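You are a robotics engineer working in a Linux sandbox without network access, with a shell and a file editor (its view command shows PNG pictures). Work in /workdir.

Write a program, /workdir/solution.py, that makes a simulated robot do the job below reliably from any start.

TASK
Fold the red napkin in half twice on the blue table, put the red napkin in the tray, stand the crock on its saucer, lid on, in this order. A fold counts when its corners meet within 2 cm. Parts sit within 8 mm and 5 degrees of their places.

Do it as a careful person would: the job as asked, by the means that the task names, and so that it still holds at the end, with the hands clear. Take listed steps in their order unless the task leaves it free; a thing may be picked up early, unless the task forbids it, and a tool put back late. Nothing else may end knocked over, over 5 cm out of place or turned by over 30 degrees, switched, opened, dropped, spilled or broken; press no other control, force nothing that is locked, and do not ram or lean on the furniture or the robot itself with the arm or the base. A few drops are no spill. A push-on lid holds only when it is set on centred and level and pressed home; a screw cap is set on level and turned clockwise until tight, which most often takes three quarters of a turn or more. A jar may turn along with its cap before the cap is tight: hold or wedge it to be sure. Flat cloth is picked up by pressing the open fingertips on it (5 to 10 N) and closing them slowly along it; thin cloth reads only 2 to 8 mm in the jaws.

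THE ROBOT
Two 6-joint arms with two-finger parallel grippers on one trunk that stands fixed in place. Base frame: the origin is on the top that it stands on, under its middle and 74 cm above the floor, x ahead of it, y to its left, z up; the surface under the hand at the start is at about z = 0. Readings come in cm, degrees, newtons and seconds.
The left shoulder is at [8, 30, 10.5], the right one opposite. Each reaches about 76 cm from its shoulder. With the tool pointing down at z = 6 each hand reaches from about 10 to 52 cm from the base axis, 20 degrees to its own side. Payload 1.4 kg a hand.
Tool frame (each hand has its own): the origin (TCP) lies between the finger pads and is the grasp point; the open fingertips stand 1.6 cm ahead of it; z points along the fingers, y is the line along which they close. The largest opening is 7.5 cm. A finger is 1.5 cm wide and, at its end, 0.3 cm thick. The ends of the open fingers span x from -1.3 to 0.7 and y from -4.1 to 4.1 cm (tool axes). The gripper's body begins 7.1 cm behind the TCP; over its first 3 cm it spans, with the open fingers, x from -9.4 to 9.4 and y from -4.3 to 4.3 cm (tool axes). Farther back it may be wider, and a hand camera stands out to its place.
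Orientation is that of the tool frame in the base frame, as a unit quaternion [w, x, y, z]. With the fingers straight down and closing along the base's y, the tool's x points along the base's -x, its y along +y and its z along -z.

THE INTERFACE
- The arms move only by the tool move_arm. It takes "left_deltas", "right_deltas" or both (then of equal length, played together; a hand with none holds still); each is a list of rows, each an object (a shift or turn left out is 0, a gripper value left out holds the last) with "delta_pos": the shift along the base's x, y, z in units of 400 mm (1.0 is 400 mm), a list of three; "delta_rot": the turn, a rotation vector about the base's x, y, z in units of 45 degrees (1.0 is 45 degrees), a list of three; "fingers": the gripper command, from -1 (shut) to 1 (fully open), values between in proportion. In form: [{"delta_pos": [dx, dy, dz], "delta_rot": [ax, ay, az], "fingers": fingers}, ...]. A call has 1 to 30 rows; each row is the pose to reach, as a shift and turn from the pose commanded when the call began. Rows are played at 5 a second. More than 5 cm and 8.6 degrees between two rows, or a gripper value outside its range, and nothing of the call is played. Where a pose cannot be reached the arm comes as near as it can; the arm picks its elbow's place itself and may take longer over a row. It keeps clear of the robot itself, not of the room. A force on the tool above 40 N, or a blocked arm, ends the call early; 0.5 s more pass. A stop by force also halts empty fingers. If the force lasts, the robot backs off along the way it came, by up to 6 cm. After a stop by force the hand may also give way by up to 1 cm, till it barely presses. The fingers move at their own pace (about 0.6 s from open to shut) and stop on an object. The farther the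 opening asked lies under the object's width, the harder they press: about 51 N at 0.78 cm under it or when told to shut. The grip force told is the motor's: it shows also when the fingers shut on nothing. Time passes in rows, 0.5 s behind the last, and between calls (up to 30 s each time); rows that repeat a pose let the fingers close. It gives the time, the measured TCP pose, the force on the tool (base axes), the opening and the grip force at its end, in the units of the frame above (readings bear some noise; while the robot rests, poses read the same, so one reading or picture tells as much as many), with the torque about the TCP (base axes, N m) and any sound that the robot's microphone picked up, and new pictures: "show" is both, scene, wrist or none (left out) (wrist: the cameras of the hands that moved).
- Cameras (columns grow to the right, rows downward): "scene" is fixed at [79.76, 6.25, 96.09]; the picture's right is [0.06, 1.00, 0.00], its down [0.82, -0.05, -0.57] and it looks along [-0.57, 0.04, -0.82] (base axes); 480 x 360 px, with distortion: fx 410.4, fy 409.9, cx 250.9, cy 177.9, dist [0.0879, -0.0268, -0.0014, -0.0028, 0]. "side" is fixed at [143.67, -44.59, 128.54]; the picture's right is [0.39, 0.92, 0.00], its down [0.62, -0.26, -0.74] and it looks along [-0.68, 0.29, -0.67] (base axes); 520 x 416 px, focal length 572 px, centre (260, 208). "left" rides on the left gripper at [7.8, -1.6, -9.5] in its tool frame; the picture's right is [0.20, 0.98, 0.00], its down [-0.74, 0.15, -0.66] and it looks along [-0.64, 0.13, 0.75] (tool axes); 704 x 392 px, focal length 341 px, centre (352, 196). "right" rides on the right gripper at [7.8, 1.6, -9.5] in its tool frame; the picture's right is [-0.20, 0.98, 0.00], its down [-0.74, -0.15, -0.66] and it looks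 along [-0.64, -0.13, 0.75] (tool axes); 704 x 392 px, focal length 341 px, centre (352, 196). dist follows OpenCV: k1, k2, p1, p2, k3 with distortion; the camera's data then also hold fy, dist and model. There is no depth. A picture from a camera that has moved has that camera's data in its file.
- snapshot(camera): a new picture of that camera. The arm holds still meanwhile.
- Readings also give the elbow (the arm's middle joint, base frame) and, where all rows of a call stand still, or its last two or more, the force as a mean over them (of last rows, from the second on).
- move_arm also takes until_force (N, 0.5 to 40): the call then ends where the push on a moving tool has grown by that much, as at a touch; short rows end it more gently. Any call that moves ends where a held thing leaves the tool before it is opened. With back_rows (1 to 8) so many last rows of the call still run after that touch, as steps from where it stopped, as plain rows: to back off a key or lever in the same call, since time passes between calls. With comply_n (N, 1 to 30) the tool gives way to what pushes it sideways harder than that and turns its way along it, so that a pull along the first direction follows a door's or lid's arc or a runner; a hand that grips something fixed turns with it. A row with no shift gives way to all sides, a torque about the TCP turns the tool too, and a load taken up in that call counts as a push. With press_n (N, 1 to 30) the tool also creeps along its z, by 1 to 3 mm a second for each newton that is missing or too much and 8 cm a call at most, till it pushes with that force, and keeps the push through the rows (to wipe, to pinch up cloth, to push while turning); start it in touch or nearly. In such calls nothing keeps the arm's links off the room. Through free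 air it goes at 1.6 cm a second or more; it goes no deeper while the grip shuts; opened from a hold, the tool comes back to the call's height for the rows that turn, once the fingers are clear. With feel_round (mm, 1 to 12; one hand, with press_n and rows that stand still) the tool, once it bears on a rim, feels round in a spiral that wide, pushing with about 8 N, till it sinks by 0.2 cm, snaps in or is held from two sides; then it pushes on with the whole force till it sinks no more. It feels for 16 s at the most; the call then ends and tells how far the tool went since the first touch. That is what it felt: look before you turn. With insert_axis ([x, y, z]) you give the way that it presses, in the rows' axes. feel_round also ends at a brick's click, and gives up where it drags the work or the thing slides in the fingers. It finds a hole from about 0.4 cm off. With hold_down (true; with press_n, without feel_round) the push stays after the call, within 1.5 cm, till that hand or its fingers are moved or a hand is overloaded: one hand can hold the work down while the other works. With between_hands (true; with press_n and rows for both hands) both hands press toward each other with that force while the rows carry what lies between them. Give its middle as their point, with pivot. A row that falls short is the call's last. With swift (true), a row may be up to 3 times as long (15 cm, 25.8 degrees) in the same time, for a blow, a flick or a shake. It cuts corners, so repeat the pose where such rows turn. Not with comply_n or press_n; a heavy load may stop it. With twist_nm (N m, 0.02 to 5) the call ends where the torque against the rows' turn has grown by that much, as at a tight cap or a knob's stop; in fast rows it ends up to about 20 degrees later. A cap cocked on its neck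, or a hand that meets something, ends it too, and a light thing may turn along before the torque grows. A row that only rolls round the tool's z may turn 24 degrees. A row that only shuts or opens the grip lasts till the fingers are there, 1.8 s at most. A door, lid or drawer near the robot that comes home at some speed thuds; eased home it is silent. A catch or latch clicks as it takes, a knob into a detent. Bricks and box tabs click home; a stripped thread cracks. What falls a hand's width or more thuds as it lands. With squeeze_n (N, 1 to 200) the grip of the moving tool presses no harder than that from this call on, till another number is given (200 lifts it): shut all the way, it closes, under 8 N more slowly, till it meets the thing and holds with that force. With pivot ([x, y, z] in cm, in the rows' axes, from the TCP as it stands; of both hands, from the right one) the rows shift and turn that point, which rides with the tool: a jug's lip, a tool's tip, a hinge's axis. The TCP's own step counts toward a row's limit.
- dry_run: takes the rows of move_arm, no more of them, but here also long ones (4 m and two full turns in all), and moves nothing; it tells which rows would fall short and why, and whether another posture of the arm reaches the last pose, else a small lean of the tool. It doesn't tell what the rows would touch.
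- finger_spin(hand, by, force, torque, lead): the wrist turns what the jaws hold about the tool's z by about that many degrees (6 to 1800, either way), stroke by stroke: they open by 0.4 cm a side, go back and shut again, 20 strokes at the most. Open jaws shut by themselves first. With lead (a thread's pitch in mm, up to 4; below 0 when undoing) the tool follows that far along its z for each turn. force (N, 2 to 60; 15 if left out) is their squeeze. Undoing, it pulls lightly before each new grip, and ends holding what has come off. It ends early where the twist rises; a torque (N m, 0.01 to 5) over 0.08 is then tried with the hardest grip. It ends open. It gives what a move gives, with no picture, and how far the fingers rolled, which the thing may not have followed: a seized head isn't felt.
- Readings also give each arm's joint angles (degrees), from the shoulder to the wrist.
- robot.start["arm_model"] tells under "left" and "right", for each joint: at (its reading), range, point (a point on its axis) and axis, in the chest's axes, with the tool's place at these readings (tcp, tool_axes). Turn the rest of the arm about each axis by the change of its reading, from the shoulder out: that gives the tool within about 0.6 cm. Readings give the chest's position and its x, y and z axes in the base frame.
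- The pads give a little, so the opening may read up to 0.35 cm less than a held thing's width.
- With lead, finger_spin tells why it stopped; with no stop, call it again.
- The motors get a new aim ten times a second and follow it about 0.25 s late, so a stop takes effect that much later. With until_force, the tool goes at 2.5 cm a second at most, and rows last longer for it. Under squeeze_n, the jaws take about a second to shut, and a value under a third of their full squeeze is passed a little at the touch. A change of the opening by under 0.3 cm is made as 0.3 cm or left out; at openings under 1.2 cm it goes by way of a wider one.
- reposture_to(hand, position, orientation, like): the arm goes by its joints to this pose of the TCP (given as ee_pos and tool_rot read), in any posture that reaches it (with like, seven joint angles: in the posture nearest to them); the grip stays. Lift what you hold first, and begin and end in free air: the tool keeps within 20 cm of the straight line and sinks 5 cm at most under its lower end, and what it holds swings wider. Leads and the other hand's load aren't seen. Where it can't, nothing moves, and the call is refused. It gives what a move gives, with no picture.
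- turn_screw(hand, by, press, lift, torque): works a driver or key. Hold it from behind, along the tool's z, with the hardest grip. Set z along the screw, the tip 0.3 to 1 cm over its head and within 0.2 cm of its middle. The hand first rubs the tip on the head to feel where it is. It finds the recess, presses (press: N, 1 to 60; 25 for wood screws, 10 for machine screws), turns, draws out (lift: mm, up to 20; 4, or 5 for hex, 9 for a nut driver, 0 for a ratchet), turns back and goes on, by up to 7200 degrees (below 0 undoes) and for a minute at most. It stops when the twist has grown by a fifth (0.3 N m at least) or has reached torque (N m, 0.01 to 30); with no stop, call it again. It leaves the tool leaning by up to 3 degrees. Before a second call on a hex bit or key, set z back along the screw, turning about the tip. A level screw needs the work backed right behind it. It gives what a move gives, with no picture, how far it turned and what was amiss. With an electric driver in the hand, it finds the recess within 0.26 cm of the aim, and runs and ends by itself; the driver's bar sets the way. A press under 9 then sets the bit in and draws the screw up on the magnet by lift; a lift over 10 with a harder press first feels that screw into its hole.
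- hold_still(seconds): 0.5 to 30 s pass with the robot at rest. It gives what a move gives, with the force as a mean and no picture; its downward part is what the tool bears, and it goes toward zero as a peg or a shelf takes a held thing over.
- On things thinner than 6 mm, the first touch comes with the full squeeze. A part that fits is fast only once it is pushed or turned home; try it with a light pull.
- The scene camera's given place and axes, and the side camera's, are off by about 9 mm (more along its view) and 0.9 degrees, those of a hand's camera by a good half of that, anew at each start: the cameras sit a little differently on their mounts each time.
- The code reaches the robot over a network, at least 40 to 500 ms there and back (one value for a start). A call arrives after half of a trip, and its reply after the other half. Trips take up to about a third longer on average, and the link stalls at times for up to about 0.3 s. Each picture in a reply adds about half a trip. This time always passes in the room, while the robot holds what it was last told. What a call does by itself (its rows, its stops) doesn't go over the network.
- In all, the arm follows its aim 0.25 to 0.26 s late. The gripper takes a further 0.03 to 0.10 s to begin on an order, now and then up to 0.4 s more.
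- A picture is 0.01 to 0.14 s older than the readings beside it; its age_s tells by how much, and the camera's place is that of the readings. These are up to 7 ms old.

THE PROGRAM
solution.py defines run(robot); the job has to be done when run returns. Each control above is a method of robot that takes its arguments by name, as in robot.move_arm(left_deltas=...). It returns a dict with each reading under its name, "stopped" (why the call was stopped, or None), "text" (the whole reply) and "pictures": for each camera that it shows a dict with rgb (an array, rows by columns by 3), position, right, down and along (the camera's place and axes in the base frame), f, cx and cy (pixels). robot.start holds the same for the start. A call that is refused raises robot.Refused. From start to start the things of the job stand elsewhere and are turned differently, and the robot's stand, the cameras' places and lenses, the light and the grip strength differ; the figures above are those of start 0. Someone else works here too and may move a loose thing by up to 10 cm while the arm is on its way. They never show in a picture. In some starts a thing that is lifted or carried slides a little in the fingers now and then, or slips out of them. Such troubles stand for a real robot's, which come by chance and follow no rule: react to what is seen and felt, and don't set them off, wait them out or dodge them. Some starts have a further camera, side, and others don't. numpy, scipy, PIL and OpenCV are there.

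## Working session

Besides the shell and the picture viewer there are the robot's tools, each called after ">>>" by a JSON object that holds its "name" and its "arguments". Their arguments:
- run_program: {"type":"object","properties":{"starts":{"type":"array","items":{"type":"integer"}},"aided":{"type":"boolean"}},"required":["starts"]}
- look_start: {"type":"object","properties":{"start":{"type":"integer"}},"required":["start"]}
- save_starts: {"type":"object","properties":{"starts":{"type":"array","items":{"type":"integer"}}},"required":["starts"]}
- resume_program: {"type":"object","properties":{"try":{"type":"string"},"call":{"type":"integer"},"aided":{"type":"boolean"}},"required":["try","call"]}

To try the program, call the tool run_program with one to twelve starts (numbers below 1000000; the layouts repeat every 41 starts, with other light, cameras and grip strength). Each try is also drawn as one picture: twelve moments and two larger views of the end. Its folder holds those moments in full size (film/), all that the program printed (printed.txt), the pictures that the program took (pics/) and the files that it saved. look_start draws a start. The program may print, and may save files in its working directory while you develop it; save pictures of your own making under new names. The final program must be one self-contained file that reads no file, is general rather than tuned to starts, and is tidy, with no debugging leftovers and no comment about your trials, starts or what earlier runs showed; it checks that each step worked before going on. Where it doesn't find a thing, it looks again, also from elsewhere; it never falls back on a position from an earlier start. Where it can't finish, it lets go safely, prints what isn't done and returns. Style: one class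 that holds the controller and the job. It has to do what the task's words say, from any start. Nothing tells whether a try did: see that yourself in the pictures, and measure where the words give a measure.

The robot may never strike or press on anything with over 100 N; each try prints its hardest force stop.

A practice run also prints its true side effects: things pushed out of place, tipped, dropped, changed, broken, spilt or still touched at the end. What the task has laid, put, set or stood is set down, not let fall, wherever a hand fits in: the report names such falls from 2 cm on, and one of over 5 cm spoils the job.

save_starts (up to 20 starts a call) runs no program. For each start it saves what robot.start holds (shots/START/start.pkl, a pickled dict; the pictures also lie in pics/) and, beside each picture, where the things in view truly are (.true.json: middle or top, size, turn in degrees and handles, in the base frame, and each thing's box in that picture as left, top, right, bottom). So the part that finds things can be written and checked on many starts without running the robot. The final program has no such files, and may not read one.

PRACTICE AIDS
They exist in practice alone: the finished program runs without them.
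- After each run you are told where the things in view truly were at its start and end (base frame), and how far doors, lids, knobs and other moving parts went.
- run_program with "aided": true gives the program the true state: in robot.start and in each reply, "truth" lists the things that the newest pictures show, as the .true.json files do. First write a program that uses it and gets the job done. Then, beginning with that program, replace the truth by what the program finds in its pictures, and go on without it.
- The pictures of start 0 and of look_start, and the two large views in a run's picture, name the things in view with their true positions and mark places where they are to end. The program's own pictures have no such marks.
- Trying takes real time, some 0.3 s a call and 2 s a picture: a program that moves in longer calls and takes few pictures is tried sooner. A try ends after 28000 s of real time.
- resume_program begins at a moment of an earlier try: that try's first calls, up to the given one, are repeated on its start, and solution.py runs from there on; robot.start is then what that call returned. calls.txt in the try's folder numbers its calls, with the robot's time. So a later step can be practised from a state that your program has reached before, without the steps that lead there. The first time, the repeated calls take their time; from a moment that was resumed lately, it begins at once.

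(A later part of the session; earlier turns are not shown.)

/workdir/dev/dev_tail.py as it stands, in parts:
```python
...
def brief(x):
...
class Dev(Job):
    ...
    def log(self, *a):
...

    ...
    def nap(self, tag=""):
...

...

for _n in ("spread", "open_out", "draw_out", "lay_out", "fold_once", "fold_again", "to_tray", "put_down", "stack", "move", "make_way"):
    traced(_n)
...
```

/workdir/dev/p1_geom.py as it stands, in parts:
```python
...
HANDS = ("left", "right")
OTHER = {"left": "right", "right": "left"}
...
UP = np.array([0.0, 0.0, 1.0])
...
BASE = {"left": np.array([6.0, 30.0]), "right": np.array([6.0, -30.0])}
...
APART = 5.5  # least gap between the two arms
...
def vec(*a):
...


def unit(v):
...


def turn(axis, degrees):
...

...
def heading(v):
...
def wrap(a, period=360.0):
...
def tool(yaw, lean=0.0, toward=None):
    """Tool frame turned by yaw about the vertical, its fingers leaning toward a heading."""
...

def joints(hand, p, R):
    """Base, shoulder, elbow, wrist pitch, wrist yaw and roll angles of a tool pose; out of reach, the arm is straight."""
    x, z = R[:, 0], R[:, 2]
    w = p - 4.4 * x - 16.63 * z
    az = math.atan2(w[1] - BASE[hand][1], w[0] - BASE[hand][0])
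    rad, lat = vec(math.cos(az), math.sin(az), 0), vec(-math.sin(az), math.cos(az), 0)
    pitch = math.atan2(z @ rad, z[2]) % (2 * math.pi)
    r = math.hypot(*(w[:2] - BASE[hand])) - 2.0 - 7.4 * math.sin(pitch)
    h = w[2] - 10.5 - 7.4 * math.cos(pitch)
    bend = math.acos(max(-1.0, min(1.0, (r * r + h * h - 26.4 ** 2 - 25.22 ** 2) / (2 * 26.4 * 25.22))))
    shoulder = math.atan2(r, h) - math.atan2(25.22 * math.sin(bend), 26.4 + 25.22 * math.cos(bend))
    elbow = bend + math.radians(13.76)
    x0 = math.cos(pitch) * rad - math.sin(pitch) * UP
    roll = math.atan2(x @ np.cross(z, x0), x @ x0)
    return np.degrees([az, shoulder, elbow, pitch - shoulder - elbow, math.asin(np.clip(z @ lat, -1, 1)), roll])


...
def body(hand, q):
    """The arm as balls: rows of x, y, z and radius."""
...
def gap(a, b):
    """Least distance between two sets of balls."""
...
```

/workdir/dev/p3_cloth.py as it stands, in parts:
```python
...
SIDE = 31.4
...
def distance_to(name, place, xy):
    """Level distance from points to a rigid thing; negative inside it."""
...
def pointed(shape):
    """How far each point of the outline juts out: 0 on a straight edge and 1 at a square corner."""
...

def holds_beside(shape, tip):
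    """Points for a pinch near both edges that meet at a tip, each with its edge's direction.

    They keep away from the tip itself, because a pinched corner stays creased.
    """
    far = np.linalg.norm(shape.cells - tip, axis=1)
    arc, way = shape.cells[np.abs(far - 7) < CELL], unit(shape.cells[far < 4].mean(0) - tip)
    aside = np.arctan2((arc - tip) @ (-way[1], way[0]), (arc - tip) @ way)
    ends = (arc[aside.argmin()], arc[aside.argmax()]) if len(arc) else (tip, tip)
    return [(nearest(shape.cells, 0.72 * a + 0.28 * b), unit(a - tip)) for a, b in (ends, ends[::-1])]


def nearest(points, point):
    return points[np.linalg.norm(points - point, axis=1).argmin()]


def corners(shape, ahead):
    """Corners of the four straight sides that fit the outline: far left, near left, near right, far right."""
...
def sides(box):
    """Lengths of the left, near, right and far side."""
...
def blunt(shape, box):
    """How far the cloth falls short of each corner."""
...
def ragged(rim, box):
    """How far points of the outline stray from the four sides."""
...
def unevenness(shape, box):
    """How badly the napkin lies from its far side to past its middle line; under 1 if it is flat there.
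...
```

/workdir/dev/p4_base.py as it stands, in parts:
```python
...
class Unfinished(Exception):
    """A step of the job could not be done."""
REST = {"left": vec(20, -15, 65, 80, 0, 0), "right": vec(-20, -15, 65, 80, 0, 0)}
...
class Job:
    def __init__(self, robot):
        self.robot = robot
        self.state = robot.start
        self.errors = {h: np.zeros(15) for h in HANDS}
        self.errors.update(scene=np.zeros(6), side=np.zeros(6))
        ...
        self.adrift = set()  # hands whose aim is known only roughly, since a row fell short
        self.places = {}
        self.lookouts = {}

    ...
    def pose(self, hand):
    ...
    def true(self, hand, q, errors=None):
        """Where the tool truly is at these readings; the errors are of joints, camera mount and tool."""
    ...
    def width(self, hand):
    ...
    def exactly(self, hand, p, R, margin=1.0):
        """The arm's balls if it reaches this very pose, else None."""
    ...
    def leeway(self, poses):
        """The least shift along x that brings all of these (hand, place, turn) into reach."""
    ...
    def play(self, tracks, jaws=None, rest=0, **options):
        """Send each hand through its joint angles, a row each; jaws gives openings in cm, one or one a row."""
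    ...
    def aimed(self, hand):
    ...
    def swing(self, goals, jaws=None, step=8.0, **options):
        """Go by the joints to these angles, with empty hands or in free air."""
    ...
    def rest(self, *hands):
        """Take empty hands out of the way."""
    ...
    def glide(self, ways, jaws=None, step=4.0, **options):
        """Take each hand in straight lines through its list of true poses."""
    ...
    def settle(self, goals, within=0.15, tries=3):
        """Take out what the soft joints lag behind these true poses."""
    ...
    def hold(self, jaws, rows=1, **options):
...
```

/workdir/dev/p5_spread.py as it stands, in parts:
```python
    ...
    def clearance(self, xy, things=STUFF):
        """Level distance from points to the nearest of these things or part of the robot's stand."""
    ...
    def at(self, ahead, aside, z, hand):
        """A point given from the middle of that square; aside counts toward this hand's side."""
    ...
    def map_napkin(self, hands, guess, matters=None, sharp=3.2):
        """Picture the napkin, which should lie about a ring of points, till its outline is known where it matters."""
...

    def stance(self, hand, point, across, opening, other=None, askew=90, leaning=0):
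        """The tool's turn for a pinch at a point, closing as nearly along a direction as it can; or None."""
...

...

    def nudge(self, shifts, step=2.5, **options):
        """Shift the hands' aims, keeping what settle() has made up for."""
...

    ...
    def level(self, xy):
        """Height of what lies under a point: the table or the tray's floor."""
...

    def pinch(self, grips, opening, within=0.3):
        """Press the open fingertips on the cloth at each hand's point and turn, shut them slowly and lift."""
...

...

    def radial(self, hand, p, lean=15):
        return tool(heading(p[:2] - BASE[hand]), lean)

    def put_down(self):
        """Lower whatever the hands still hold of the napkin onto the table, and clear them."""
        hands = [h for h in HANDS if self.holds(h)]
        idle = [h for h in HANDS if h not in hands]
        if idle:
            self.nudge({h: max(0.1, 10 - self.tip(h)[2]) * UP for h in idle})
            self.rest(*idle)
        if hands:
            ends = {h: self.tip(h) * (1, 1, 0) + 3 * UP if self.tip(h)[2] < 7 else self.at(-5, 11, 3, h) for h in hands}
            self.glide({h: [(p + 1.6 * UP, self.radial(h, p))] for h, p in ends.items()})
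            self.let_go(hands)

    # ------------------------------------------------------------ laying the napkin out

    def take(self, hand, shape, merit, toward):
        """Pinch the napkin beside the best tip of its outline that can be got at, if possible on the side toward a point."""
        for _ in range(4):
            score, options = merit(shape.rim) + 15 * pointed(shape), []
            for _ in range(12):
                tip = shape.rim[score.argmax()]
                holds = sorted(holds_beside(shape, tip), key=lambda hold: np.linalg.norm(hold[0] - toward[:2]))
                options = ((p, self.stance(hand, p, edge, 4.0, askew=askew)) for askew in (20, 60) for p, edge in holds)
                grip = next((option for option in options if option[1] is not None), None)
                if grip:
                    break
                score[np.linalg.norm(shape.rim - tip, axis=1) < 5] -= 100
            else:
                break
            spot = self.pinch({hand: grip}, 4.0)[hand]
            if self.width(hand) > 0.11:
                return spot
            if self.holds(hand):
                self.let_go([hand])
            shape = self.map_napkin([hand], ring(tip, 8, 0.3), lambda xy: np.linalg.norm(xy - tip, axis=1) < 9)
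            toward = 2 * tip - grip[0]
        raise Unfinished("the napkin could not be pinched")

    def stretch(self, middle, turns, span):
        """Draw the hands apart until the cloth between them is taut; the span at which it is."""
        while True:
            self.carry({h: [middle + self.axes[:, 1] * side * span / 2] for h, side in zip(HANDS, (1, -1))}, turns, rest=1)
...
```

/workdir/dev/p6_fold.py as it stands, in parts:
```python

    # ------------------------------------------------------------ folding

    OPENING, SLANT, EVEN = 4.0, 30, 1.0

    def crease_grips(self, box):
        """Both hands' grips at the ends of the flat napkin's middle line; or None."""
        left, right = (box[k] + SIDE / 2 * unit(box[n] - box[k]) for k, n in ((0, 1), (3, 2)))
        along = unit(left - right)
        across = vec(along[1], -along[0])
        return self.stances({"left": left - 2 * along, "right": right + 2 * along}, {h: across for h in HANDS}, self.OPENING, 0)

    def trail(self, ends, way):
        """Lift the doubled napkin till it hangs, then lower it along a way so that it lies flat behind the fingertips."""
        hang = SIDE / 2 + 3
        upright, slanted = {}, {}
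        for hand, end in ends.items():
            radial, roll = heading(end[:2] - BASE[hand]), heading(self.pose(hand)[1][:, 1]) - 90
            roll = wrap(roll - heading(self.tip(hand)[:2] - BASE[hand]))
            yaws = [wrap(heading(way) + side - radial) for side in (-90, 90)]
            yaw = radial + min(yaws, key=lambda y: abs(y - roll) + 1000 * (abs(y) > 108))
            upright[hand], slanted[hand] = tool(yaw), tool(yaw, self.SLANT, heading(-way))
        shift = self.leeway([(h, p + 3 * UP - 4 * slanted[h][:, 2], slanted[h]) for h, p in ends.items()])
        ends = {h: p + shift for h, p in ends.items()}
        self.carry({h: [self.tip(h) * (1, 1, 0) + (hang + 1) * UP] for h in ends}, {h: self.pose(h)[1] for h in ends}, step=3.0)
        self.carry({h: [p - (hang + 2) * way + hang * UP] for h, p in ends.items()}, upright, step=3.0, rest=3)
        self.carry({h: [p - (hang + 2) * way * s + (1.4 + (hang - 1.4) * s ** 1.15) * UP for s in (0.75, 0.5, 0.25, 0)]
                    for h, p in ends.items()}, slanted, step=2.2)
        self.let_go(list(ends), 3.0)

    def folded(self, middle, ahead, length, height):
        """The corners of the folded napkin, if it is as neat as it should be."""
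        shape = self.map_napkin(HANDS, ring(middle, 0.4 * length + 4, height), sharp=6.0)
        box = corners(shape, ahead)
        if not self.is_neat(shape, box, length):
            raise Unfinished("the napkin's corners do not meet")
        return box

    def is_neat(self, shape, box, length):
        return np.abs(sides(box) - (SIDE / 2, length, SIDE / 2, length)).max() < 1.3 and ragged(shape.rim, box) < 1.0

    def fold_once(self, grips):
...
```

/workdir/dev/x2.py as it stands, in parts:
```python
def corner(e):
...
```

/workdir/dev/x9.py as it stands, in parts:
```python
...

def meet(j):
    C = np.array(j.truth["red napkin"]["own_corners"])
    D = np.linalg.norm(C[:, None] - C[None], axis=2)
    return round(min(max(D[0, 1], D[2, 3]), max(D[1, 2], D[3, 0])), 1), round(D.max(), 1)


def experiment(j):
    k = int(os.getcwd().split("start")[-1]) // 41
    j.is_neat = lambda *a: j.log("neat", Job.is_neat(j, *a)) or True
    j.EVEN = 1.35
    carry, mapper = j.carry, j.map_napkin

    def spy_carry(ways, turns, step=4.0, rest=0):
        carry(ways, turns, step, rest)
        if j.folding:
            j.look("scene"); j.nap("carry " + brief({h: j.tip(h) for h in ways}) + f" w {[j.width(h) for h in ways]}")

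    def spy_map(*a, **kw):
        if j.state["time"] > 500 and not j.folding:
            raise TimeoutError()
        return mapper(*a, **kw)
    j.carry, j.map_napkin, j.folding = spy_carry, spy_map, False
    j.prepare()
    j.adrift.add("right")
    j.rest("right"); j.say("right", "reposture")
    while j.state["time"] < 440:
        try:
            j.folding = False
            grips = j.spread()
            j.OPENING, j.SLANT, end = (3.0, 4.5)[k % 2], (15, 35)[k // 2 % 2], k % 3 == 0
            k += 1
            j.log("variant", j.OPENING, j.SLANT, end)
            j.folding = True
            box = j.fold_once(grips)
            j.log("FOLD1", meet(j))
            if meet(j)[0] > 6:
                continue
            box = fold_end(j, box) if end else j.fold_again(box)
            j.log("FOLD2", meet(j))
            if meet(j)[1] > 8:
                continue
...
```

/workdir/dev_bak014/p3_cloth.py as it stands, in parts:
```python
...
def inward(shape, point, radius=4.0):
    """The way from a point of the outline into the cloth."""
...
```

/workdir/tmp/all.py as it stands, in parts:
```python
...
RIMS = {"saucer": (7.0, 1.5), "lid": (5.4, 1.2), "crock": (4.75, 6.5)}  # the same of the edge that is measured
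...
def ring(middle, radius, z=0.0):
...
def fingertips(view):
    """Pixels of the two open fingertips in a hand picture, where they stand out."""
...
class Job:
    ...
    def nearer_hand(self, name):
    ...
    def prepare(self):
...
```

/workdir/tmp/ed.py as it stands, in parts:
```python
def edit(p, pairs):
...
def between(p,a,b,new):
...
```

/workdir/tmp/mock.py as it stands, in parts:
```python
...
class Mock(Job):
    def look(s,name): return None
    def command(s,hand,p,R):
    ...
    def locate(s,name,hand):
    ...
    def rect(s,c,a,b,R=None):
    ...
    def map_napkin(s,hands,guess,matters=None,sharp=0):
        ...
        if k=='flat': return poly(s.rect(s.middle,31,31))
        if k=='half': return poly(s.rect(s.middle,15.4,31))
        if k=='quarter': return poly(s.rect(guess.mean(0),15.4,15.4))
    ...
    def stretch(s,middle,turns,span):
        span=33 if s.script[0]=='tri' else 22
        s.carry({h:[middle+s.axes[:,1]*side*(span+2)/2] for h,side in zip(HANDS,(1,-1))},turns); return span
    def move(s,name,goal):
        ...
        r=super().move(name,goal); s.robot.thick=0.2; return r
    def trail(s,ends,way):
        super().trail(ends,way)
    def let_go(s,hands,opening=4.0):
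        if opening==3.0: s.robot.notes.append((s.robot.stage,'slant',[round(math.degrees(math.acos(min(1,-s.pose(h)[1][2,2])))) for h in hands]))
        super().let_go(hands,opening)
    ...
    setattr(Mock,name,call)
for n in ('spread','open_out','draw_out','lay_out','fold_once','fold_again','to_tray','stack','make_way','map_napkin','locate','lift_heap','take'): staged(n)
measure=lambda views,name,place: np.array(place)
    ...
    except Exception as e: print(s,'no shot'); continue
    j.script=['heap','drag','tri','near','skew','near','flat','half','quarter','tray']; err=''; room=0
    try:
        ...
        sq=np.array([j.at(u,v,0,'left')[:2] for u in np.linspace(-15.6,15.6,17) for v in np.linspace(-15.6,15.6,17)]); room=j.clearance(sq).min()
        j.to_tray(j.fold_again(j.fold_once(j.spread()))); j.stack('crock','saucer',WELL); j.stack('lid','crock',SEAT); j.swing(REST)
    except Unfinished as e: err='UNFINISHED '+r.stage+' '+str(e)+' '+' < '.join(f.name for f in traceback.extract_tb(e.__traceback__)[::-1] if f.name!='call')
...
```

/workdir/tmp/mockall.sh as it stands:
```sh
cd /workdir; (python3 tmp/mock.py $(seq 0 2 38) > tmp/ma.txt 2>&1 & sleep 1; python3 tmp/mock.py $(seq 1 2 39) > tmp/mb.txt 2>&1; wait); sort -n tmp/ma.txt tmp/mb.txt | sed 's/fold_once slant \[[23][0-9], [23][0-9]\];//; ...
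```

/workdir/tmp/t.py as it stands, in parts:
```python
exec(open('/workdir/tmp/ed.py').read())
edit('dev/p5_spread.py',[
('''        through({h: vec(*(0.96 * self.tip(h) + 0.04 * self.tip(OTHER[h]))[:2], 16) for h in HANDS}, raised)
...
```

```bash
cd /workdir; rm -rf dev_bak015; cp -r dev dev_bak015; python3 - <<'E'
import sys; sys.path.insert(0,'tmp')
from ed import *
edit('dev/p1_geom.py',[('''def joints(hand, p, R):''','''def dipped(R, low):
    """The tool tilted so that its finger toward a level vector is the lower one, by as many degrees as that is long."""
    return turn(np.cross(UP, R[:, 1]), low[:2] @ R[:2, 1]) @ R


def aligned(x, z):
    """The tool frame with this x whose fingers point as nearly as can be along z."""
    x = unit(x)
    z = unit(z - (z @ x) * x)
    return np.column_stack([x, np.cross(z, x), z])


def joints(hand, p, R):''')])
between('dev/p3_cloth.py','def holds_beside','def nearest','''def inward(shape, point):
    """The way from a point of the outline into the cloth."""
    return unit(shape.cells[np.linalg.norm(shape.cells - point, axis=1) < 5].mean(0) - point)


''')
between('dev/p5_spread.py','    def stance(self','    def nudge','''    def stance(self, hand, point, across, opening, other=None, askew=90, roll=0):
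        """The tool's turn for a pinch at a point, closing as nearly along a direction as it can; or None."""
        others = body(OTHER[hand], self.aimed(OTHER[hand]) if other is None else other)
        crockery = np.array([[*self.places["crock"][:2], 2, 6.5], [*self.places["lid"][:2], 0, 4.5]])
        options = []
        for step in range(0, 360, 10):
            yaw, off = heading(across) + 90 + step, abs(wrap(step, 180))
            fingers = point + np.outer((-1, 1), turn(UP, yaw)[:2, 1]) * opening / 2
            room = min(self.clearance(fingers, RIMS).min(), np.abs(distance_to("tray", self.places["tray"], fingers)).min())
            cost = off / 20 + abs(wrap(yaw - heading(point - BASE[hand]) - roll)) / 100 + 5 * max(0, 1.2 - room)
            if off <= askew and room > 0.3:
                options += [(cost + abs(lean) / 15, yaw, lean) for lean in range(-30, 41, 5)]
        for cost, yaw, lean in sorted(options):
            R = tool(yaw, lean)
            low, high = (self.exactly(hand, vec(*point, z) - 1.6 * R[:, 2], R) for z in (-1, 4))
            if low is not None and high is not None and gap(low, others) > APART and gap(low[6:-1], crockery) > 0.5:
                return R
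        return None

    def edge_grip(self, hand, edge, way, opening, layers=1, **options):
        """Point and turn for a pinch with one finger on the cloth and one on the table beside its edge; or None."""
        point = edge + opening / 4 * way
        R = self.stance(hand, point, way, opening, **options)
        return None if R is None else (point, dipped(R, -6.5 * layers / opening * way))

    def both(self, grip):
        """Grips for the two hands at once, by a function of a hand and the other's posture; or None."""
        grips, other = {}, REST[self.near]
        for hand in (self.far, self.near):
            grips[hand] = grip(hand, other)
            if grips[hand] is None:
                return None
            other = self.command(hand, vec(*grips[hand][0], 1.5), grips[hand][1])
        return grips

''')
between('dev/p5_spread.py','    def pinch(self','    def radial','''    def press(self, grips, opening, within=0.3):
        """Set the fingertips down at each hand's point and turn, and press; how far they were sent below the touch."""
        # A leaning finger touches with its edge and slides ahead; the arm gives, which raises the finger farther from its base.
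        touch = {h: vec(*(xy - 1.5 * R[:2, 2]), self.level(xy) + 0.5 * abs(R[2, 0])) for h, (xy, R) in grips.items()}
        turns = {h: dipped(R, 1.1 * unit(xy - BASE[h])) for h, (xy, R) in grips.items()}
        above = lambda z: {h: (touch[h] + z * UP - 1.6 * R[:, 2], R) for h, R in turns.items()}
        self.swing({h: self.command(h, p + self.leeway([(h, p, R)]), R) for h, (p, R) in above(9).items()},
                   {h: opening for h in grips})
        self.glide({h: [pose] for h, pose in above(2.5).items()}, step=3.0)
        self.settle(above(2.5), within, tries=2)
        if any(np.linalg.norm((self.tip(h) - touch[h])[:2]) > 1.2 for h in grips):
            self.nudge({h: 7 * UP for h in grips})
            raise Unfinished("a hand did not get to the napkin")
        depth = {h: 0.3 + 0.024 * np.linalg.norm(xy - BASE[h]) for h, (xy, R) in grips.items()}
        self.nudge({h: (touch[h][2] - depth[h] - self.tip(h)[2]) * UP for h in grips}, step=0.8)
        more = {h: min(0.7, (10 - self.state[h + "_force"][2]) / 8) for h in grips if self.state[h + "_force"][2] < 7}
        if more:
            self.nudge({h: -d * UP for h, d in more.items()})
        return {h: d + more.get(h, 0) for h, d in depth.items()}

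    def pinch(self, grips, opening, within=0.3):
        """Press the open fingertips on the cloth, shut them slowly and lift a little; where they shut."""
        depth = self.press(grips, opening, within)
        widths = np.r_[np.linspace(opening, 1.3, math.ceil((opening - 1.3) / 1.5) + 1)[1:], 0]
        self.holding.update(grips)
        self.hold({h: widths for h in grips}, len(widths))
        spots = {h: self.tip(h) for h in grips}
        self.nudge({h: (2.5 + depth[h]) * UP for h in grips})
        return spots

    def holds(self, hand):
        return self.jaws[hand] == 0 and self.width(hand) > 0.04

    def let_go(self, hands, opening=4.0):
        """Open, draw the fingers back and make sure that no cloth has stayed on them."""
        low = {h: self.pose(h) for h in hands}
        ways = {h: [(p - 4 * R[:, 2] + z * UP, R) for z in (0, 5)] for h, (p, R) in low.items()}
        self.holding.difference_update(hands)
        for attempt in range(4):
            self.hold({h: opening for h in hands})
            self.glide({h: [(p + self.leeway([(h, p, R)]), R) for p, R in ways[h]] for h in hands}, step=3.0)
            self.hold({h: 0 for h in hands})
            hands = [h for h in hands if self.holds(h)]
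            if not hands:
                return
            self.glide({h: [(low[h][0] + UP, low[h][1])] for h in hands}, step=3.0)
            opening = (1.5, 7.5, 4.0, 4.0)[attempt]
        raise Unfinished("the napkin clings to a finger")

    def carry(self, ways, step=4.0, rest=0):
        """Take the fingertips that hold the napkin through these points, each with the tool's turn if the arm reaches so."""
        poses = {h: [] for h in ways}
        for stop in zip(*ways.values()):
            shift = self.leeway([(h, p - 1.6 * R[:, 2], R) for h, (p, R) in zip(ways, stop)])
            for hand, (p, R) in zip(ways, stop):
                R = self.true(hand, self.command(hand, p + shift - 1.6 * R[:, 2], R))[1]
                poses[hand].append((p + shift - 1.6 * R[:, 2], R))
        self.glide(poses, step=step, rest=rest)
        if self.state["stopped"] or not all(map(self.holds, ways)):
            raise Unfinished("the napkin slipped out of the fingers")

''')
between('dev/p5_spread.py','    def put_down(self',None,'''    def put_down(self):
        """Lower whatever the hands may still hold of the napkin onto the table, and clear them."""
        hands = sorted(self.holding)
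        idle = [h for h in HANDS if h not in hands]
        if idle:
            self.nudge({h: max(0.1, 10 - self.tip(h)[2]) * UP for h in idle})
            self.rest(*idle)
        if hands:
            if max(self.tip(h)[2] for h in hands) > 7:
                ends = {h: self.at(-5, 11, 3, h) for h in hands}
                self.glide({h: [(p + 1.6 * UP, self.radial(h, p))] for h, p in ends.items()})
            self.let_go(hands)

    # ------------------------------------------------------------ laying the napkin out

    def take(self, hand, shape, merit, **options):
        """Pinch the napkin at the best tip of its outline that can be got at; where it is held."""
        for opening in (4.0, 5.0, 6.0, 4.5):
            score = merit(shape.rim) + 6 * pointed(shape)
            for _ in range(12):
                tip = shape.rim[score.argmax()]
                grip = self.edge_grip(hand, tip, inward(shape, tip), opening, **options)
                if grip:
                    break
                score[np.linalg.norm(shape.rim - tip, axis=1) < 3] -= 100
            else:
                break
            spot = self.pinch({hand: grip}, opening)[hand]
            if self.width(hand) > 0.11:
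                return spot
            self.let_go([hand])
            shape = self.map_napkin([hand], ring(tip, 8, 0.3), lambda xy: np.linalg.norm(xy - tip, axis=1) < 9)
        raise Unfinished("the napkin could not be pinched")

    def stretch(self, middle, turns, span):
        """Draw the hands apart until the cloth between them is taut; the span at which it is."""
        while True:
            self.carry({h: [(middle + self.axes[:, 1] * side * span / 2, turns[h])] for h, side in zip(HANDS, (1, -1))}, rest=1)
            got = (self.tip("left") - self.tip("right")) @ self.axes[:, 1]
            if span - got > 2.5 or span > 39.5:
                return got
            span += 4.5

    def lay_out(self, square=False):
        """Lift the napkin with both hands and lay it on the table toward the robot.

        If they hold two neighbouring corners squarely, the tools turn with the cloth, so that its edge stays straight.
        """
        def pair(ahead, z, span):
            edge = max(12, span / 2)
            return {self.far: self.at(ahead, edge, z, self.far), self.near: self.at(ahead, edge - span, z, self.far)}

        def turns(slope):
            if not square:
                return {h: self.radial(h, self.at(-5, 12, 0, h)) for h in HANDS}
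            down, across = turn(self.axes[:, 1], slope) @ self.axes[:, 0], {h: self.middle - self.at(0, 1, 0, h) for h in HANDS}
            return {h: aligned(sense[h] * (across[h] - down), self.LEAN * (across[h] + self.axes[:, 0]) - UP) for h in HANDS}

        def through(*stops, **options):
            self.carry({h: [(points[h], turns(slope)[h]) for points, slope in stops] for h in HANDS}, **options)
        tips = {h: self.tip(h) for h in HANDS}
        sense = {h: np.sign(self.pose(h)[1][:, 0] @ (tips[OTHER[h]] - tips[h])) for h in HANDS}
        span = np.linalg.norm((tips["left"] - tips["right"])[:2])
        raised = pair(4, 33, span - 2)
        self.carry({h: [(vec(*(0.96 * tips[h] + 0.04 * tips[OTHER[h]])[:2], 16), self.pose(h)[1]), (raised[h], turns(90)[h])]
                    for h in HANDS})
        span = self.stretch(sum(raised.values()) / 2, turns(90), span + 2) + 0.3
        deep = 29 if span < 33 else 25
        first, last = deep - 5, -14
        while np.linalg.norm(pair(first, 0, span)[self.far][:2] - BASE[self.far]) > 68:
            first -= 1
        while np.linalg.norm(pair(last, 0, span)[self.near][:2] - BASE[self.near]) < 19 and last < -11:
            last += 1
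        through((pair(first, deep + 3, span), 90), rest=3)
        through((pair(first - 3, deep - 1, span), 80), (pair(last + 9, 8, span), 40),
                (pair(last, self.LOW if span < 33 else 3.5, span), 0), step=3.0)

    LEAN, LOW = 0.4, 1.5

    def lift_heap(self, hand, shape):
        """Take the napkin by a part that sticks out and let it hang."""
        def merit(rim):
            cramped = 3 * np.maximum(4 - np.abs(self.clearance(rim)), 0)
            reach = np.linalg.norm(rim - BASE[hand], axis=1)
            return np.linalg.norm(rim - rim.mean(0), axis=1) - cramped - np.maximum(np.abs(reach - 36) - 16, 0)
        self.rest(OTHER[hand])
        here = self.take(hand, shape, merit)
        self.carry({hand: [(vec(*(0.8 * here + 0.2 * self.middle)[:2], 30), self.radial(hand, here))]})

    def draw_out(self, shape):
        """Let the heap hang from one hand and trail it on the table; the other hand takes the corner that hung lowest."""
        near, far = self.near, self.far
        if np.linalg.norm(shape.rim - BASE[near], axis=1).min() > 50:
            self.lift_heap(far, shape)
            self.carry({far: [(p, self.radial(far, self.middle)) for p in (self.at(0, 12, 42, far), self.at(0, -3, 4, far))]})
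            self.let_go([far])
            self.rest(far)
            shape = self.map_napkin([near], ring(self.middle, 12, 0.3))
        self.lift_heap(near, shape)
        top, end = self.at(2, 24, 40, far), self.at(-4, -20, 9, far)
        self.carry({near: [(p, self.radial(near, top)) for p in (self.at(2, 10, 45, far), top)]}, rest=3)
        self.carry({near: [(end, tool(0.6 * heading(top - end) + 0.4 * heading(end[:2] - BASE[near]), 25))]})
        way = unit((top - end)[:2])
        shape = self.map_napkin([far], ring(self.at(0, 5, 0, far), 9, 0.3), lambda xy: (xy - end[:2]) @ way > 12)
        self.take(far, shape, lambda rim: rim @ way)

    def take_next(self, shape, way):
        """With the free hand take the corner, one side's length from the held one, that lies farthest along a way."""
        held = self.tip(self.far)[:2]

        def merit(rim):
            return rim @ way - 3 * np.maximum(np.abs(np.linalg.norm(rim - held, axis=1) - 26.5) - 5, 0)
        self.take(self.near, shape, merit)

    def far_corners(self, shape):
        """The two far tips of the outline, if they are a side's length apart with straight cloth between; else None."""
        box = corners(shape, self.axes[:, 0])
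        along = unit(box[0] - box[3])
        edge = shape.rim[(shape.rim - box[0]) @ (-along[1], along[0]) < 8]
        if abs(sides(box)[3] - SIDE) < 2.5 and blunt(shape, box)[[0, 3]].max() < 2.8 and ragged(edge, box) < 2 and shape.area > 550:
            return {"left": nearest(shape.rim, box[0]), "right": nearest(shape.rim, box[3])}
        return None

    def open_out(self):
        """Lay the napkin out from both hands, going from corner to corner till it hangs by one of its sides."""
        ahead = self.axes[:2, 0]
        for again in (True, True, True, False):
            self.lay_out()
            self.let_go([self.near])
            held = self.tip(self.far)[:2]
            shape = self.map_napkin([self.near], ring(self.at(6, 0, 0, self.far), 15, 0.3), lambda xy: (xy - held) @ ahead > 10)
            if not again or self.far_corners(shape):
                break
            self.take_next(shape, ahead)
        self.let_go([self.far])

    def take_side(self, shape, tips):
        """Take two neighbouring corners, one with each hand; False if they are out of reach."""
        roll = {"left": 45, "right": -45}
        grips = self.both(lambda h, other: self.edge_grip(h, tips[h], inward(shape, tips[h]), 4.0, other=other, askew=40, roll=roll[h]))
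        if grips is None:
            return False
        self.pinch(grips, 4.0)
        for hand in [h for h in HANDS if self.width(h) <= 0.11]:
            self.let_go([hand])
            shape = self.map_napkin([hand], ring(tips[hand], 8, 0.3), lambda xy: np.linalg.norm(xy - tips[hand], axis=1) < 9)
            self.take(hand, shape, lambda rim: -np.linalg.norm(rim - tips[hand], axis=1), roll=roll[hand])
        return True

    def smooth(self, box, ks):
        """Stroke two corners flat: one finger holds the cloth down while the other slides out over the corner."""
        ways = {h: unit(unit(box[k - 1] - box[k]) + unit(box[(k + 1) % 4] - box[k])) for h, k in zip(HANDS, ks)}
        tips = dict(zip(HANDS, box[list(ks)]))

        def grip(hand, other):
            R = self.stance(hand, tips[hand] + (self.START - 3) * ways[hand], ways[hand], 6.0, other, askew=20)
            return None if R is None else (tips[hand] + self.START * ways[hand], dipped(R, self.DIP * ways[hand]))
        grips = self.both(grip)
        if grips is None:
            return
        depth = self.press(grips, 1.3)
        widths = np.linspace(1.3, 7.0, 6)[1:]
        tracks = {}
        for hand, way in ways.items():
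            p, R = self.true(hand, self.aimed(hand))
            out = -R[:, 1] * np.sign(R[:2, 1] @ way) * (1, 1, 0)
            tracks[hand] = [self.command(hand, p + (w / 2 - 0.3) * out, R) for w in widths]
        self.play(tracks, {h: widths for h in HANDS})
        self.nudge({h: (6 + depth[h]) * UP for h in HANDS})

    START, DIP = 4.2, 1.2

    def spread(self):
        """Lay the napkin out flat; its corners then."""
        guess = ring(self.places["napkin"], 11, 0.3)
        for _ in range(10):
            shape = self.map_napkin(HANDS, guess)
            guess = ring(self.middle, 19, 0.3)
            if self.is_flat(shape):
                return shape
            tips = self.far_corners(shape)
            if tips and self.take_side(shape, tips):
                self.lay_out(square=True)
                self.let_go(HANDS, 3.0)
                continue
            if shape.area > 650:
                across = unit((self.at(0, -1, 0, self.far) - self.middle)[:2])
                self.rest(self.near)
                self.take(self.far, shape, lambda rim: rim @ (0.5 * self.axes[:2, 0] - across))
                self.take_next(shape, across)
            else:
                self.draw_out(shape)
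            self.open_out()
        raise Unfinished("the napkin would not lie flat")

    def is_flat(self, shape):
        box = corners(shape, self.axes[:, 0])
        return np.abs(sides(box) - SIDE).max() < 1.5 and blunt(shape, box).max() < 2.2 and ragged(shape.rim, box) < 1.5
''')
edit('dev/p4_base.py',[("        self.places = {}\n","        self.holding = set()  # hands that have pinched the napkin and not let it go\n        self.places = {}\n")])
open('dev/p6_fold.py','w').write('''
    # ------------------------------------------------------------ folding

    OPENING, SLANT, ROUTE = 6.5, 25, "drag"

    def slanted(self, hand, end, way, lean):
        """The tool's turn with which to draw the held cloth along a way, its fingers leaning back by so much."""
        radial, roll = heading(end[:2] - BASE[hand]), heading(self.pose(hand)[1][:, 1]) - 90
        roll = wrap(roll - heading(self.tip(hand)[:2] - BASE[hand]))
        yaws = [wrap(heading(way) + side - radial) for side in (-90, 90)]
        return tool(radial + min(yaws, key=lambda y: abs(y - roll) + 1000 * (abs(y) > 108)), lean, heading(-way))

    def trail(self, ends, way, hang):
        """Lift the napkin till it hangs, then lower it along a way so that it lies flat behind the fingertips."""
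        upright, slanted = ({h: self.slanted(h, p, way, lean) for h, p in ends.items()} for lean in (0, self.SLANT))
        shift = self.leeway([(h, p + 3 * UP - 4 * slanted[h][:, 2], slanted[h]) for h, p in ends.items()])
        ends = {h: p + shift for h, p in ends.items()}
        self.carry({h: [(self.tip(h) * (1, 1, 0) + (hang + 1) * UP, self.pose(h)[1])] for h in ends}, step=3.0)
        self.carry({h: [(p - (hang + 2) * way + hang * UP, upright[h])] for h, p in ends.items()}, step=3.0, rest=3)
        self.carry({h: [(p - (hang + 2) * way * s + (1.4 + (hang - 1.4) * s ** 1.15) * UP, slanted[h]) for s in (0.75, 0.5, 0.25, 0)]
                    for h, p in ends.items()}, step=2.2)
        self.let_go(list(ends), 3.0)

    def folded(self, middle, ahead, length, height):
        """The corners of the folded napkin, if it is as neat as it should be."""
        shape = self.map_napkin(HANDS, ring(middle, 0.4 * length + 4, height), sharp=6.0)
        box = corners(shape, ahead)
        if not self.is_neat(shape, box, length):
            raise Unfinished("the napkin's corners do not meet")
        return box

    def is_neat(self, shape, box, length):
        return np.abs(sides(box) - (SIDE / 2, length, SIDE / 2, length)).max() < 1.3 and ragged(shape.rim, box) < 1.0

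    def fold_once(self, box):
        """Lift the flat napkin by its middle line and lay it down doubled; its corners then."""
        ends = {h: box[k] + SIDE / 2 * unit(box[n] - box[k]) for h, k, n in (("left", 0, 1), ("right", 3, 2))}
        along = unit(ends["left"] - ends["right"])
        points = {"left": ends["left"] - 1.6 * along, "right": ends["right"] + 1.6 * along}

        def grip(hand, other):
            R = self.stance(hand, points[hand], (along[1], -along[0]), self.OPENING, other, askew=0)
            return None if R is None else (points[hand], R)
        grips = self.both(grip)
        if grips is None:
            raise Unfinished("the napkin's middle line is out of reach")
        self.rest(*HANDS)
        spots = self.pinch(grips, self.OPENING, within=0.15)
        if min(map(self.width, HANDS)) <= 0.11:
            raise Unfinished("the napkin's middle line could not be pinched")
        span = np.linalg.norm(spots["left"] - spots["right"])
        self.trail({h: self.at(-5, span / 2, 0, h) for h in HANDS}, -self.axes[:, 0], SIDE / 2 + 2)
        return self.folded(self.middle, self.axes[:, 0], SIDE, 0.6)

    def fold_again(self, box):
        """Carry one end of the doubled napkin over to the other; the corners then, the new crease between the near two."""
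        ends = sorted((box[:2].mean(0), box[2:].mean(0)), key=lambda p: np.linalg.norm(p - self.places["tray"][:2]))
        for hand, (start, end) in ((h, e) for e in (ends, ends[::-1]) for h in (self.near, self.far)):
            way, rested = unit(end - start), REST[OTHER[hand]]
            grip = self.edge_grip(hand, start, way, 6.0, 2, other=rested, askew=10)
            if grip and self.stance(hand, end - 4 * way, way, 3.0, rested, askew=10) is not None:
                break
        else:
            raise Unfinished("the doubled napkin is out of reach")
        self.rest(OTHER[hand])
        spot = self.pinch({hand: grip}, 6.0, within=0.15)[hand][:2]
        if self.width(hand) <= 0.11:
            raise Unfinished("the doubled napkin could not be pinched")
        # Pinching draws the napkin along, so its other end is measured again.
        shape = self.map_napkin([OTHER[hand]], ring(end - 4 * way, 9, 0.6), lambda xy: (xy - end) @ way > -9)
        self.rest(OTHER[hand])
        drawn = np.clip((end - corners(shape, way)[[0, 3]].mean(0)) @ way, -0.5, 3.5)
        end = end - drawn * way
        goal = end - (SIDE - (end - spot) @ way + self.SHORT) * way
        R = self.pose(hand)[1]
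        arc = ((0.2, 6.5), (0.45, 11), (0.7, 9), (0.9, 4.5), (1, 1.8))
        path = [(vec(*(spot + (goal - spot) * s), z), turn(np.cross(UP, vec(*way, 0)), s * self.SLANT) @ R) for s, z in arc]
        self.carry({hand: path}, step=2.2)
        R = self.true(hand, self.aimed(hand))[1]
        self.settle({hand: (path[-1][0] - 1.6 * R[:, 2], R)}, tries=2)
        self.let_go([hand], 3.0)
        return self.folded(vec(*(end - SIDE / 4 * way), 0), way, SIDE / 2, 1.0)

    SHORT = 0.0

    def in_tray(self, box):
        return distance_to("tray", self.places["tray"], box).max() < -1.2

    def to_tray(self, box):
        """Take the folded napkin by its last crease and lay it in the middle of the tray."""
        hand = self.nearer_hand("tray")
        self.rest(OTHER[hand])
        tray = self.locate("tray", hand)
        middle = vec(*tray[:2], self.level(tray))
        if self.ROUTE == "corner":
            edge = min(box[1:3], key=lambda p: (p - box.mean(0)) @ self.axes[:2, 0])
            offset, reach = 45, 7.0
        else:
            edge, offset, reach = box[1:3].mean(0), 0, 4.2
        along = unit(box.mean(0) - edge)
        grip = self.edge_grip(hand, edge, along, 6.0, 4, askew=20)
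        if grip is None:
            raise Unfinished("the folded napkin is out of reach")
        spot = self.pinch({hand: grip}, 6.0)[hand]
        way = max((turn(UP, tray[2] + offset + 90 * k)[:, 0] for k in range(4)), key=lambda w: w @ (unit(middle - spot) - 0.5 * vec(*along, 0)))
        end = middle + reach * way
        if self.ROUTE == "hang":
            self.trail({hand: end}, way, SIDE / 2)
        else:
            R, slanted = self.pose(hand)[1], self.slanted(hand, end, way, self.SLANT)
            via = end - min(16, 0.5 * np.linalg.norm(end - spot)) * way
            self.carry({hand: [(spot * (1, 1, 0) - 3 * vec(*along, 0) + 7.5 * UP, R), (via + 7 * UP, slanted),
                               (end - 6 * way + 5 * UP, slanted), (end + 1.8 * UP, slanted)]}, step=2.2)
            self.let_go([hand], 3.0)
        box = self.folded(middle, turn(UP, tray[2])[:, 0], SIDE / 2, 1.6)
        if not self.in_tray(box):
            raise Unfinished("the napkin did not get into the tray")
''')
open('dev/x10.py','w').write('''

def meet(j):
    C = np.array(j.truth["red napkin"]["own_corners"])
    D = np.linalg.norm(C[:, None] - C[None], axis=2)
    return round(float(min(max(D[0, 1], D[2, 3]), max(D[1, 2], D[3, 0]))), 1), round(float(D.max()), 1)


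def ears(j, shape, tag):
    box = corners(shape, j.axes[:, 0]); C = np.array(j.truth["red napkin"]["own_corners"])
    idx = [int(np.linalg.norm(C[:, :2] - b, axis=1).argmin()) for b in box]
    j.log("EARS", tag, *[f"c{i} z{C[i, 2]} e{np.linalg.norm(C[i, :2] - b):.1f} b{u:.1f} |" for i, b, u in zip(idx, box, blunt(shape, box))], j.truth["red napkin"]["lies_open"])
    return box


def experiment(j):
    k = int(os.getcwd().split("start")[-1]) // 41
    j.is_neat = lambda *a: j.log("neat", Job.is_neat(j, *a)) or True
    carry, mapper, lay = j.carry, j.map_napkin, j.lay_out
    n = dict(lays=0, total=k)

    def spy_carry(ways, step=4.0, rest=0):
        carry(ways, step, rest)
        if j.folding:
            j.look("scene"); j.nap("carry " + brief({h: j.tip(h) for h in ways}) + f" w {[j.width(h) for h in ways]} lean {[round(math.degrees(math.acos(min(1, -j.pose(h)[1][2, 2])))) for h in ways]}")

    def spy_map(*a, **kw):
        if j.state["time"] > LIMIT + 60 * j.folding:
            raise TimeoutError()
        return mapper(*a, **kw)

    def spy_lay(square=False):
        j.folding = square
        j.LEAN, j.LOW = ((0.5, 2.0), (0.15, 1.0))[n["total"] % 2] if square else (0.4, 1.5)
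        if square:
            n["lays"] += 1; n["total"] += 1
            j.log("square lay", j.LEAN, j.LOW)
        lay(square)
        if square:
            j.look("left"); j.look("right")
        j.folding = False

    def flat(shape):
        if shape.area < 700:
            return False
        box = ears(j, shape, "map")
        return Job.is_flat(j, shape) and n["lays"] > 0 or n["lays"] >= 2 and unevenness(shape, box) < 1.5
    j.carry, j.map_napkin, j.lay_out, j.is_flat, j.folding = spy_carry, spy_map, spy_lay, flat, False
    j.prepare()
    while j.state["time"] < LIMIT - 40:
        try:
            j.folding = False
            shape = j.spread()
            box = corners(shape, j.axes[:, 0])
            j.START, j.DIP = 4.2, (0.5, 1.8)[k // 2 % 2]
            j.SLANT, j.ROUTE = (15, 30)[k % 2], ("drag", "hang", "corner")[k % 3]
            j.log("variant", j.DIP, j.SLANT, j.ROUTE)
            k += 1
            j.smooth(box, (0, 3))
            if sides(box).min() > 29.5:
                j.smooth(box, (1, 2))
            shape = j.map_napkin(HANDS, ring(j.middle, 19, 0.3))
            box = ears(j, shape, "smoothed")
            if unevenness(shape, box) > 2:
                continue
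            j.folding = True
            n["lays"] = 1
            box = j.fold_once(box)
            j.log("FOLD1", meet(j))
            if meet(j)[0] > 7:
                continue
            box = j.fold_again(box)
            j.log("FOLD2", meet(j))
            if meet(j)[1] > 9:
                continue
            j.to_tray(box)
            j.log("TRAY", meet(j), j.truth["red napkin"]["centre"], j.truth["tray"]["centre"])
            j.places["napkin"] = j.places["tray"] * (1, 1, 0, 0)
            break
        except TimeoutError:
            break
        except Exception as e:
            j.log(repr(e) if isinstance(e, Unfinished) else traceback.format_exc()[-500:])
            j.put_down()
    j.put_down()


LIMIT = 430
''')
edit('dev/dev_tail.py',[('"fold_once", "fold_again"','"take_side", "smooth", "fold_once", "fold_again"')])
edit('tmp/mock.py',[("s.carry({h:[middle+s.axes[:,1]*side*(span+2)/2] for h,side in zip(HANDS,(1,-1))},turns); return span","s.carry({h:[(middle+s.axes[:,1]*side*(span+2)/2,turns[h])] for h,side in zip(HANDS,(1,-1))}); return span"),
("span=33 if s.script[0]=='tri' else 22","span=36 if s.script[0]=='tri' else 29"),
("    def trail(s,ends,way):\n        super().trail(ends,way)\n",""),
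("if k=='half': return","if k=='half': s.half=s.rect(s.middle,15.4,31); return"),
("['heap','drag','tri','near','skew','near','flat','half','quarter','tray']","['heap','drag','tri','near','near','flat','half','half','quarter','tray']"),
("j.to_tray(j.fold_again(j.fold_once(j.spread())));","box=corners(j.spread(),j.axes[:,0]); j.smooth(box,(0,3)); j.smooth(box,(1,2)); j.ROUTE=('drag','hang','corner')[s%3]; j.to_tray(j.fold_again(j.fold_once(box)));"),
("'lift_heap','take')","'lift_heap','take','take_side','smooth')"),
("    def let_go(s,hands,opening=4.0):\n","    def both(s,grip):\n        r=super().both(grip)\n        if r is None: s.robot.notes.append((s.robot.stage,'NOGRIP'))\n        return r\n    def let_go(s,hands,opening=4.0):\n"),
])
E
python3 tmp/mock.py 0 6 19 | cut -c1-600
```

```text
0 [37.5 11.5] 0 l room 3.7 t 271 cpu 3  spread slant [22, 30]; fold_once slant [26, 26]; fold_again slant [17]; to_tray slant [24]; crock (right, -1, 0, 0, 0); lid (right, -1, 0, -60, -80);
6 [31. 30.] -5 l room 3.5 t 304 cpu 7  lid (left, -1, 15, -40, -40); lay_out self right; spread slant [30, 30]; fold_once slant [26, 28]; fold_again slant [23]; to_tray slant [17]; crock (left, 1, 0, 0, 80); lid (left, -1, 15, 0, 0);
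19 [30.  16.5] 0 l room 0.9 t 265 cpu 5  spread slant [25, 10]; smooth NOGRIP; fold_once slant [20, 26]; fold_again slant [22]; to_tray slant [24]; crock (right, -1, 0, 20, 0); lid (right, -1, 0, -40, -60);
```

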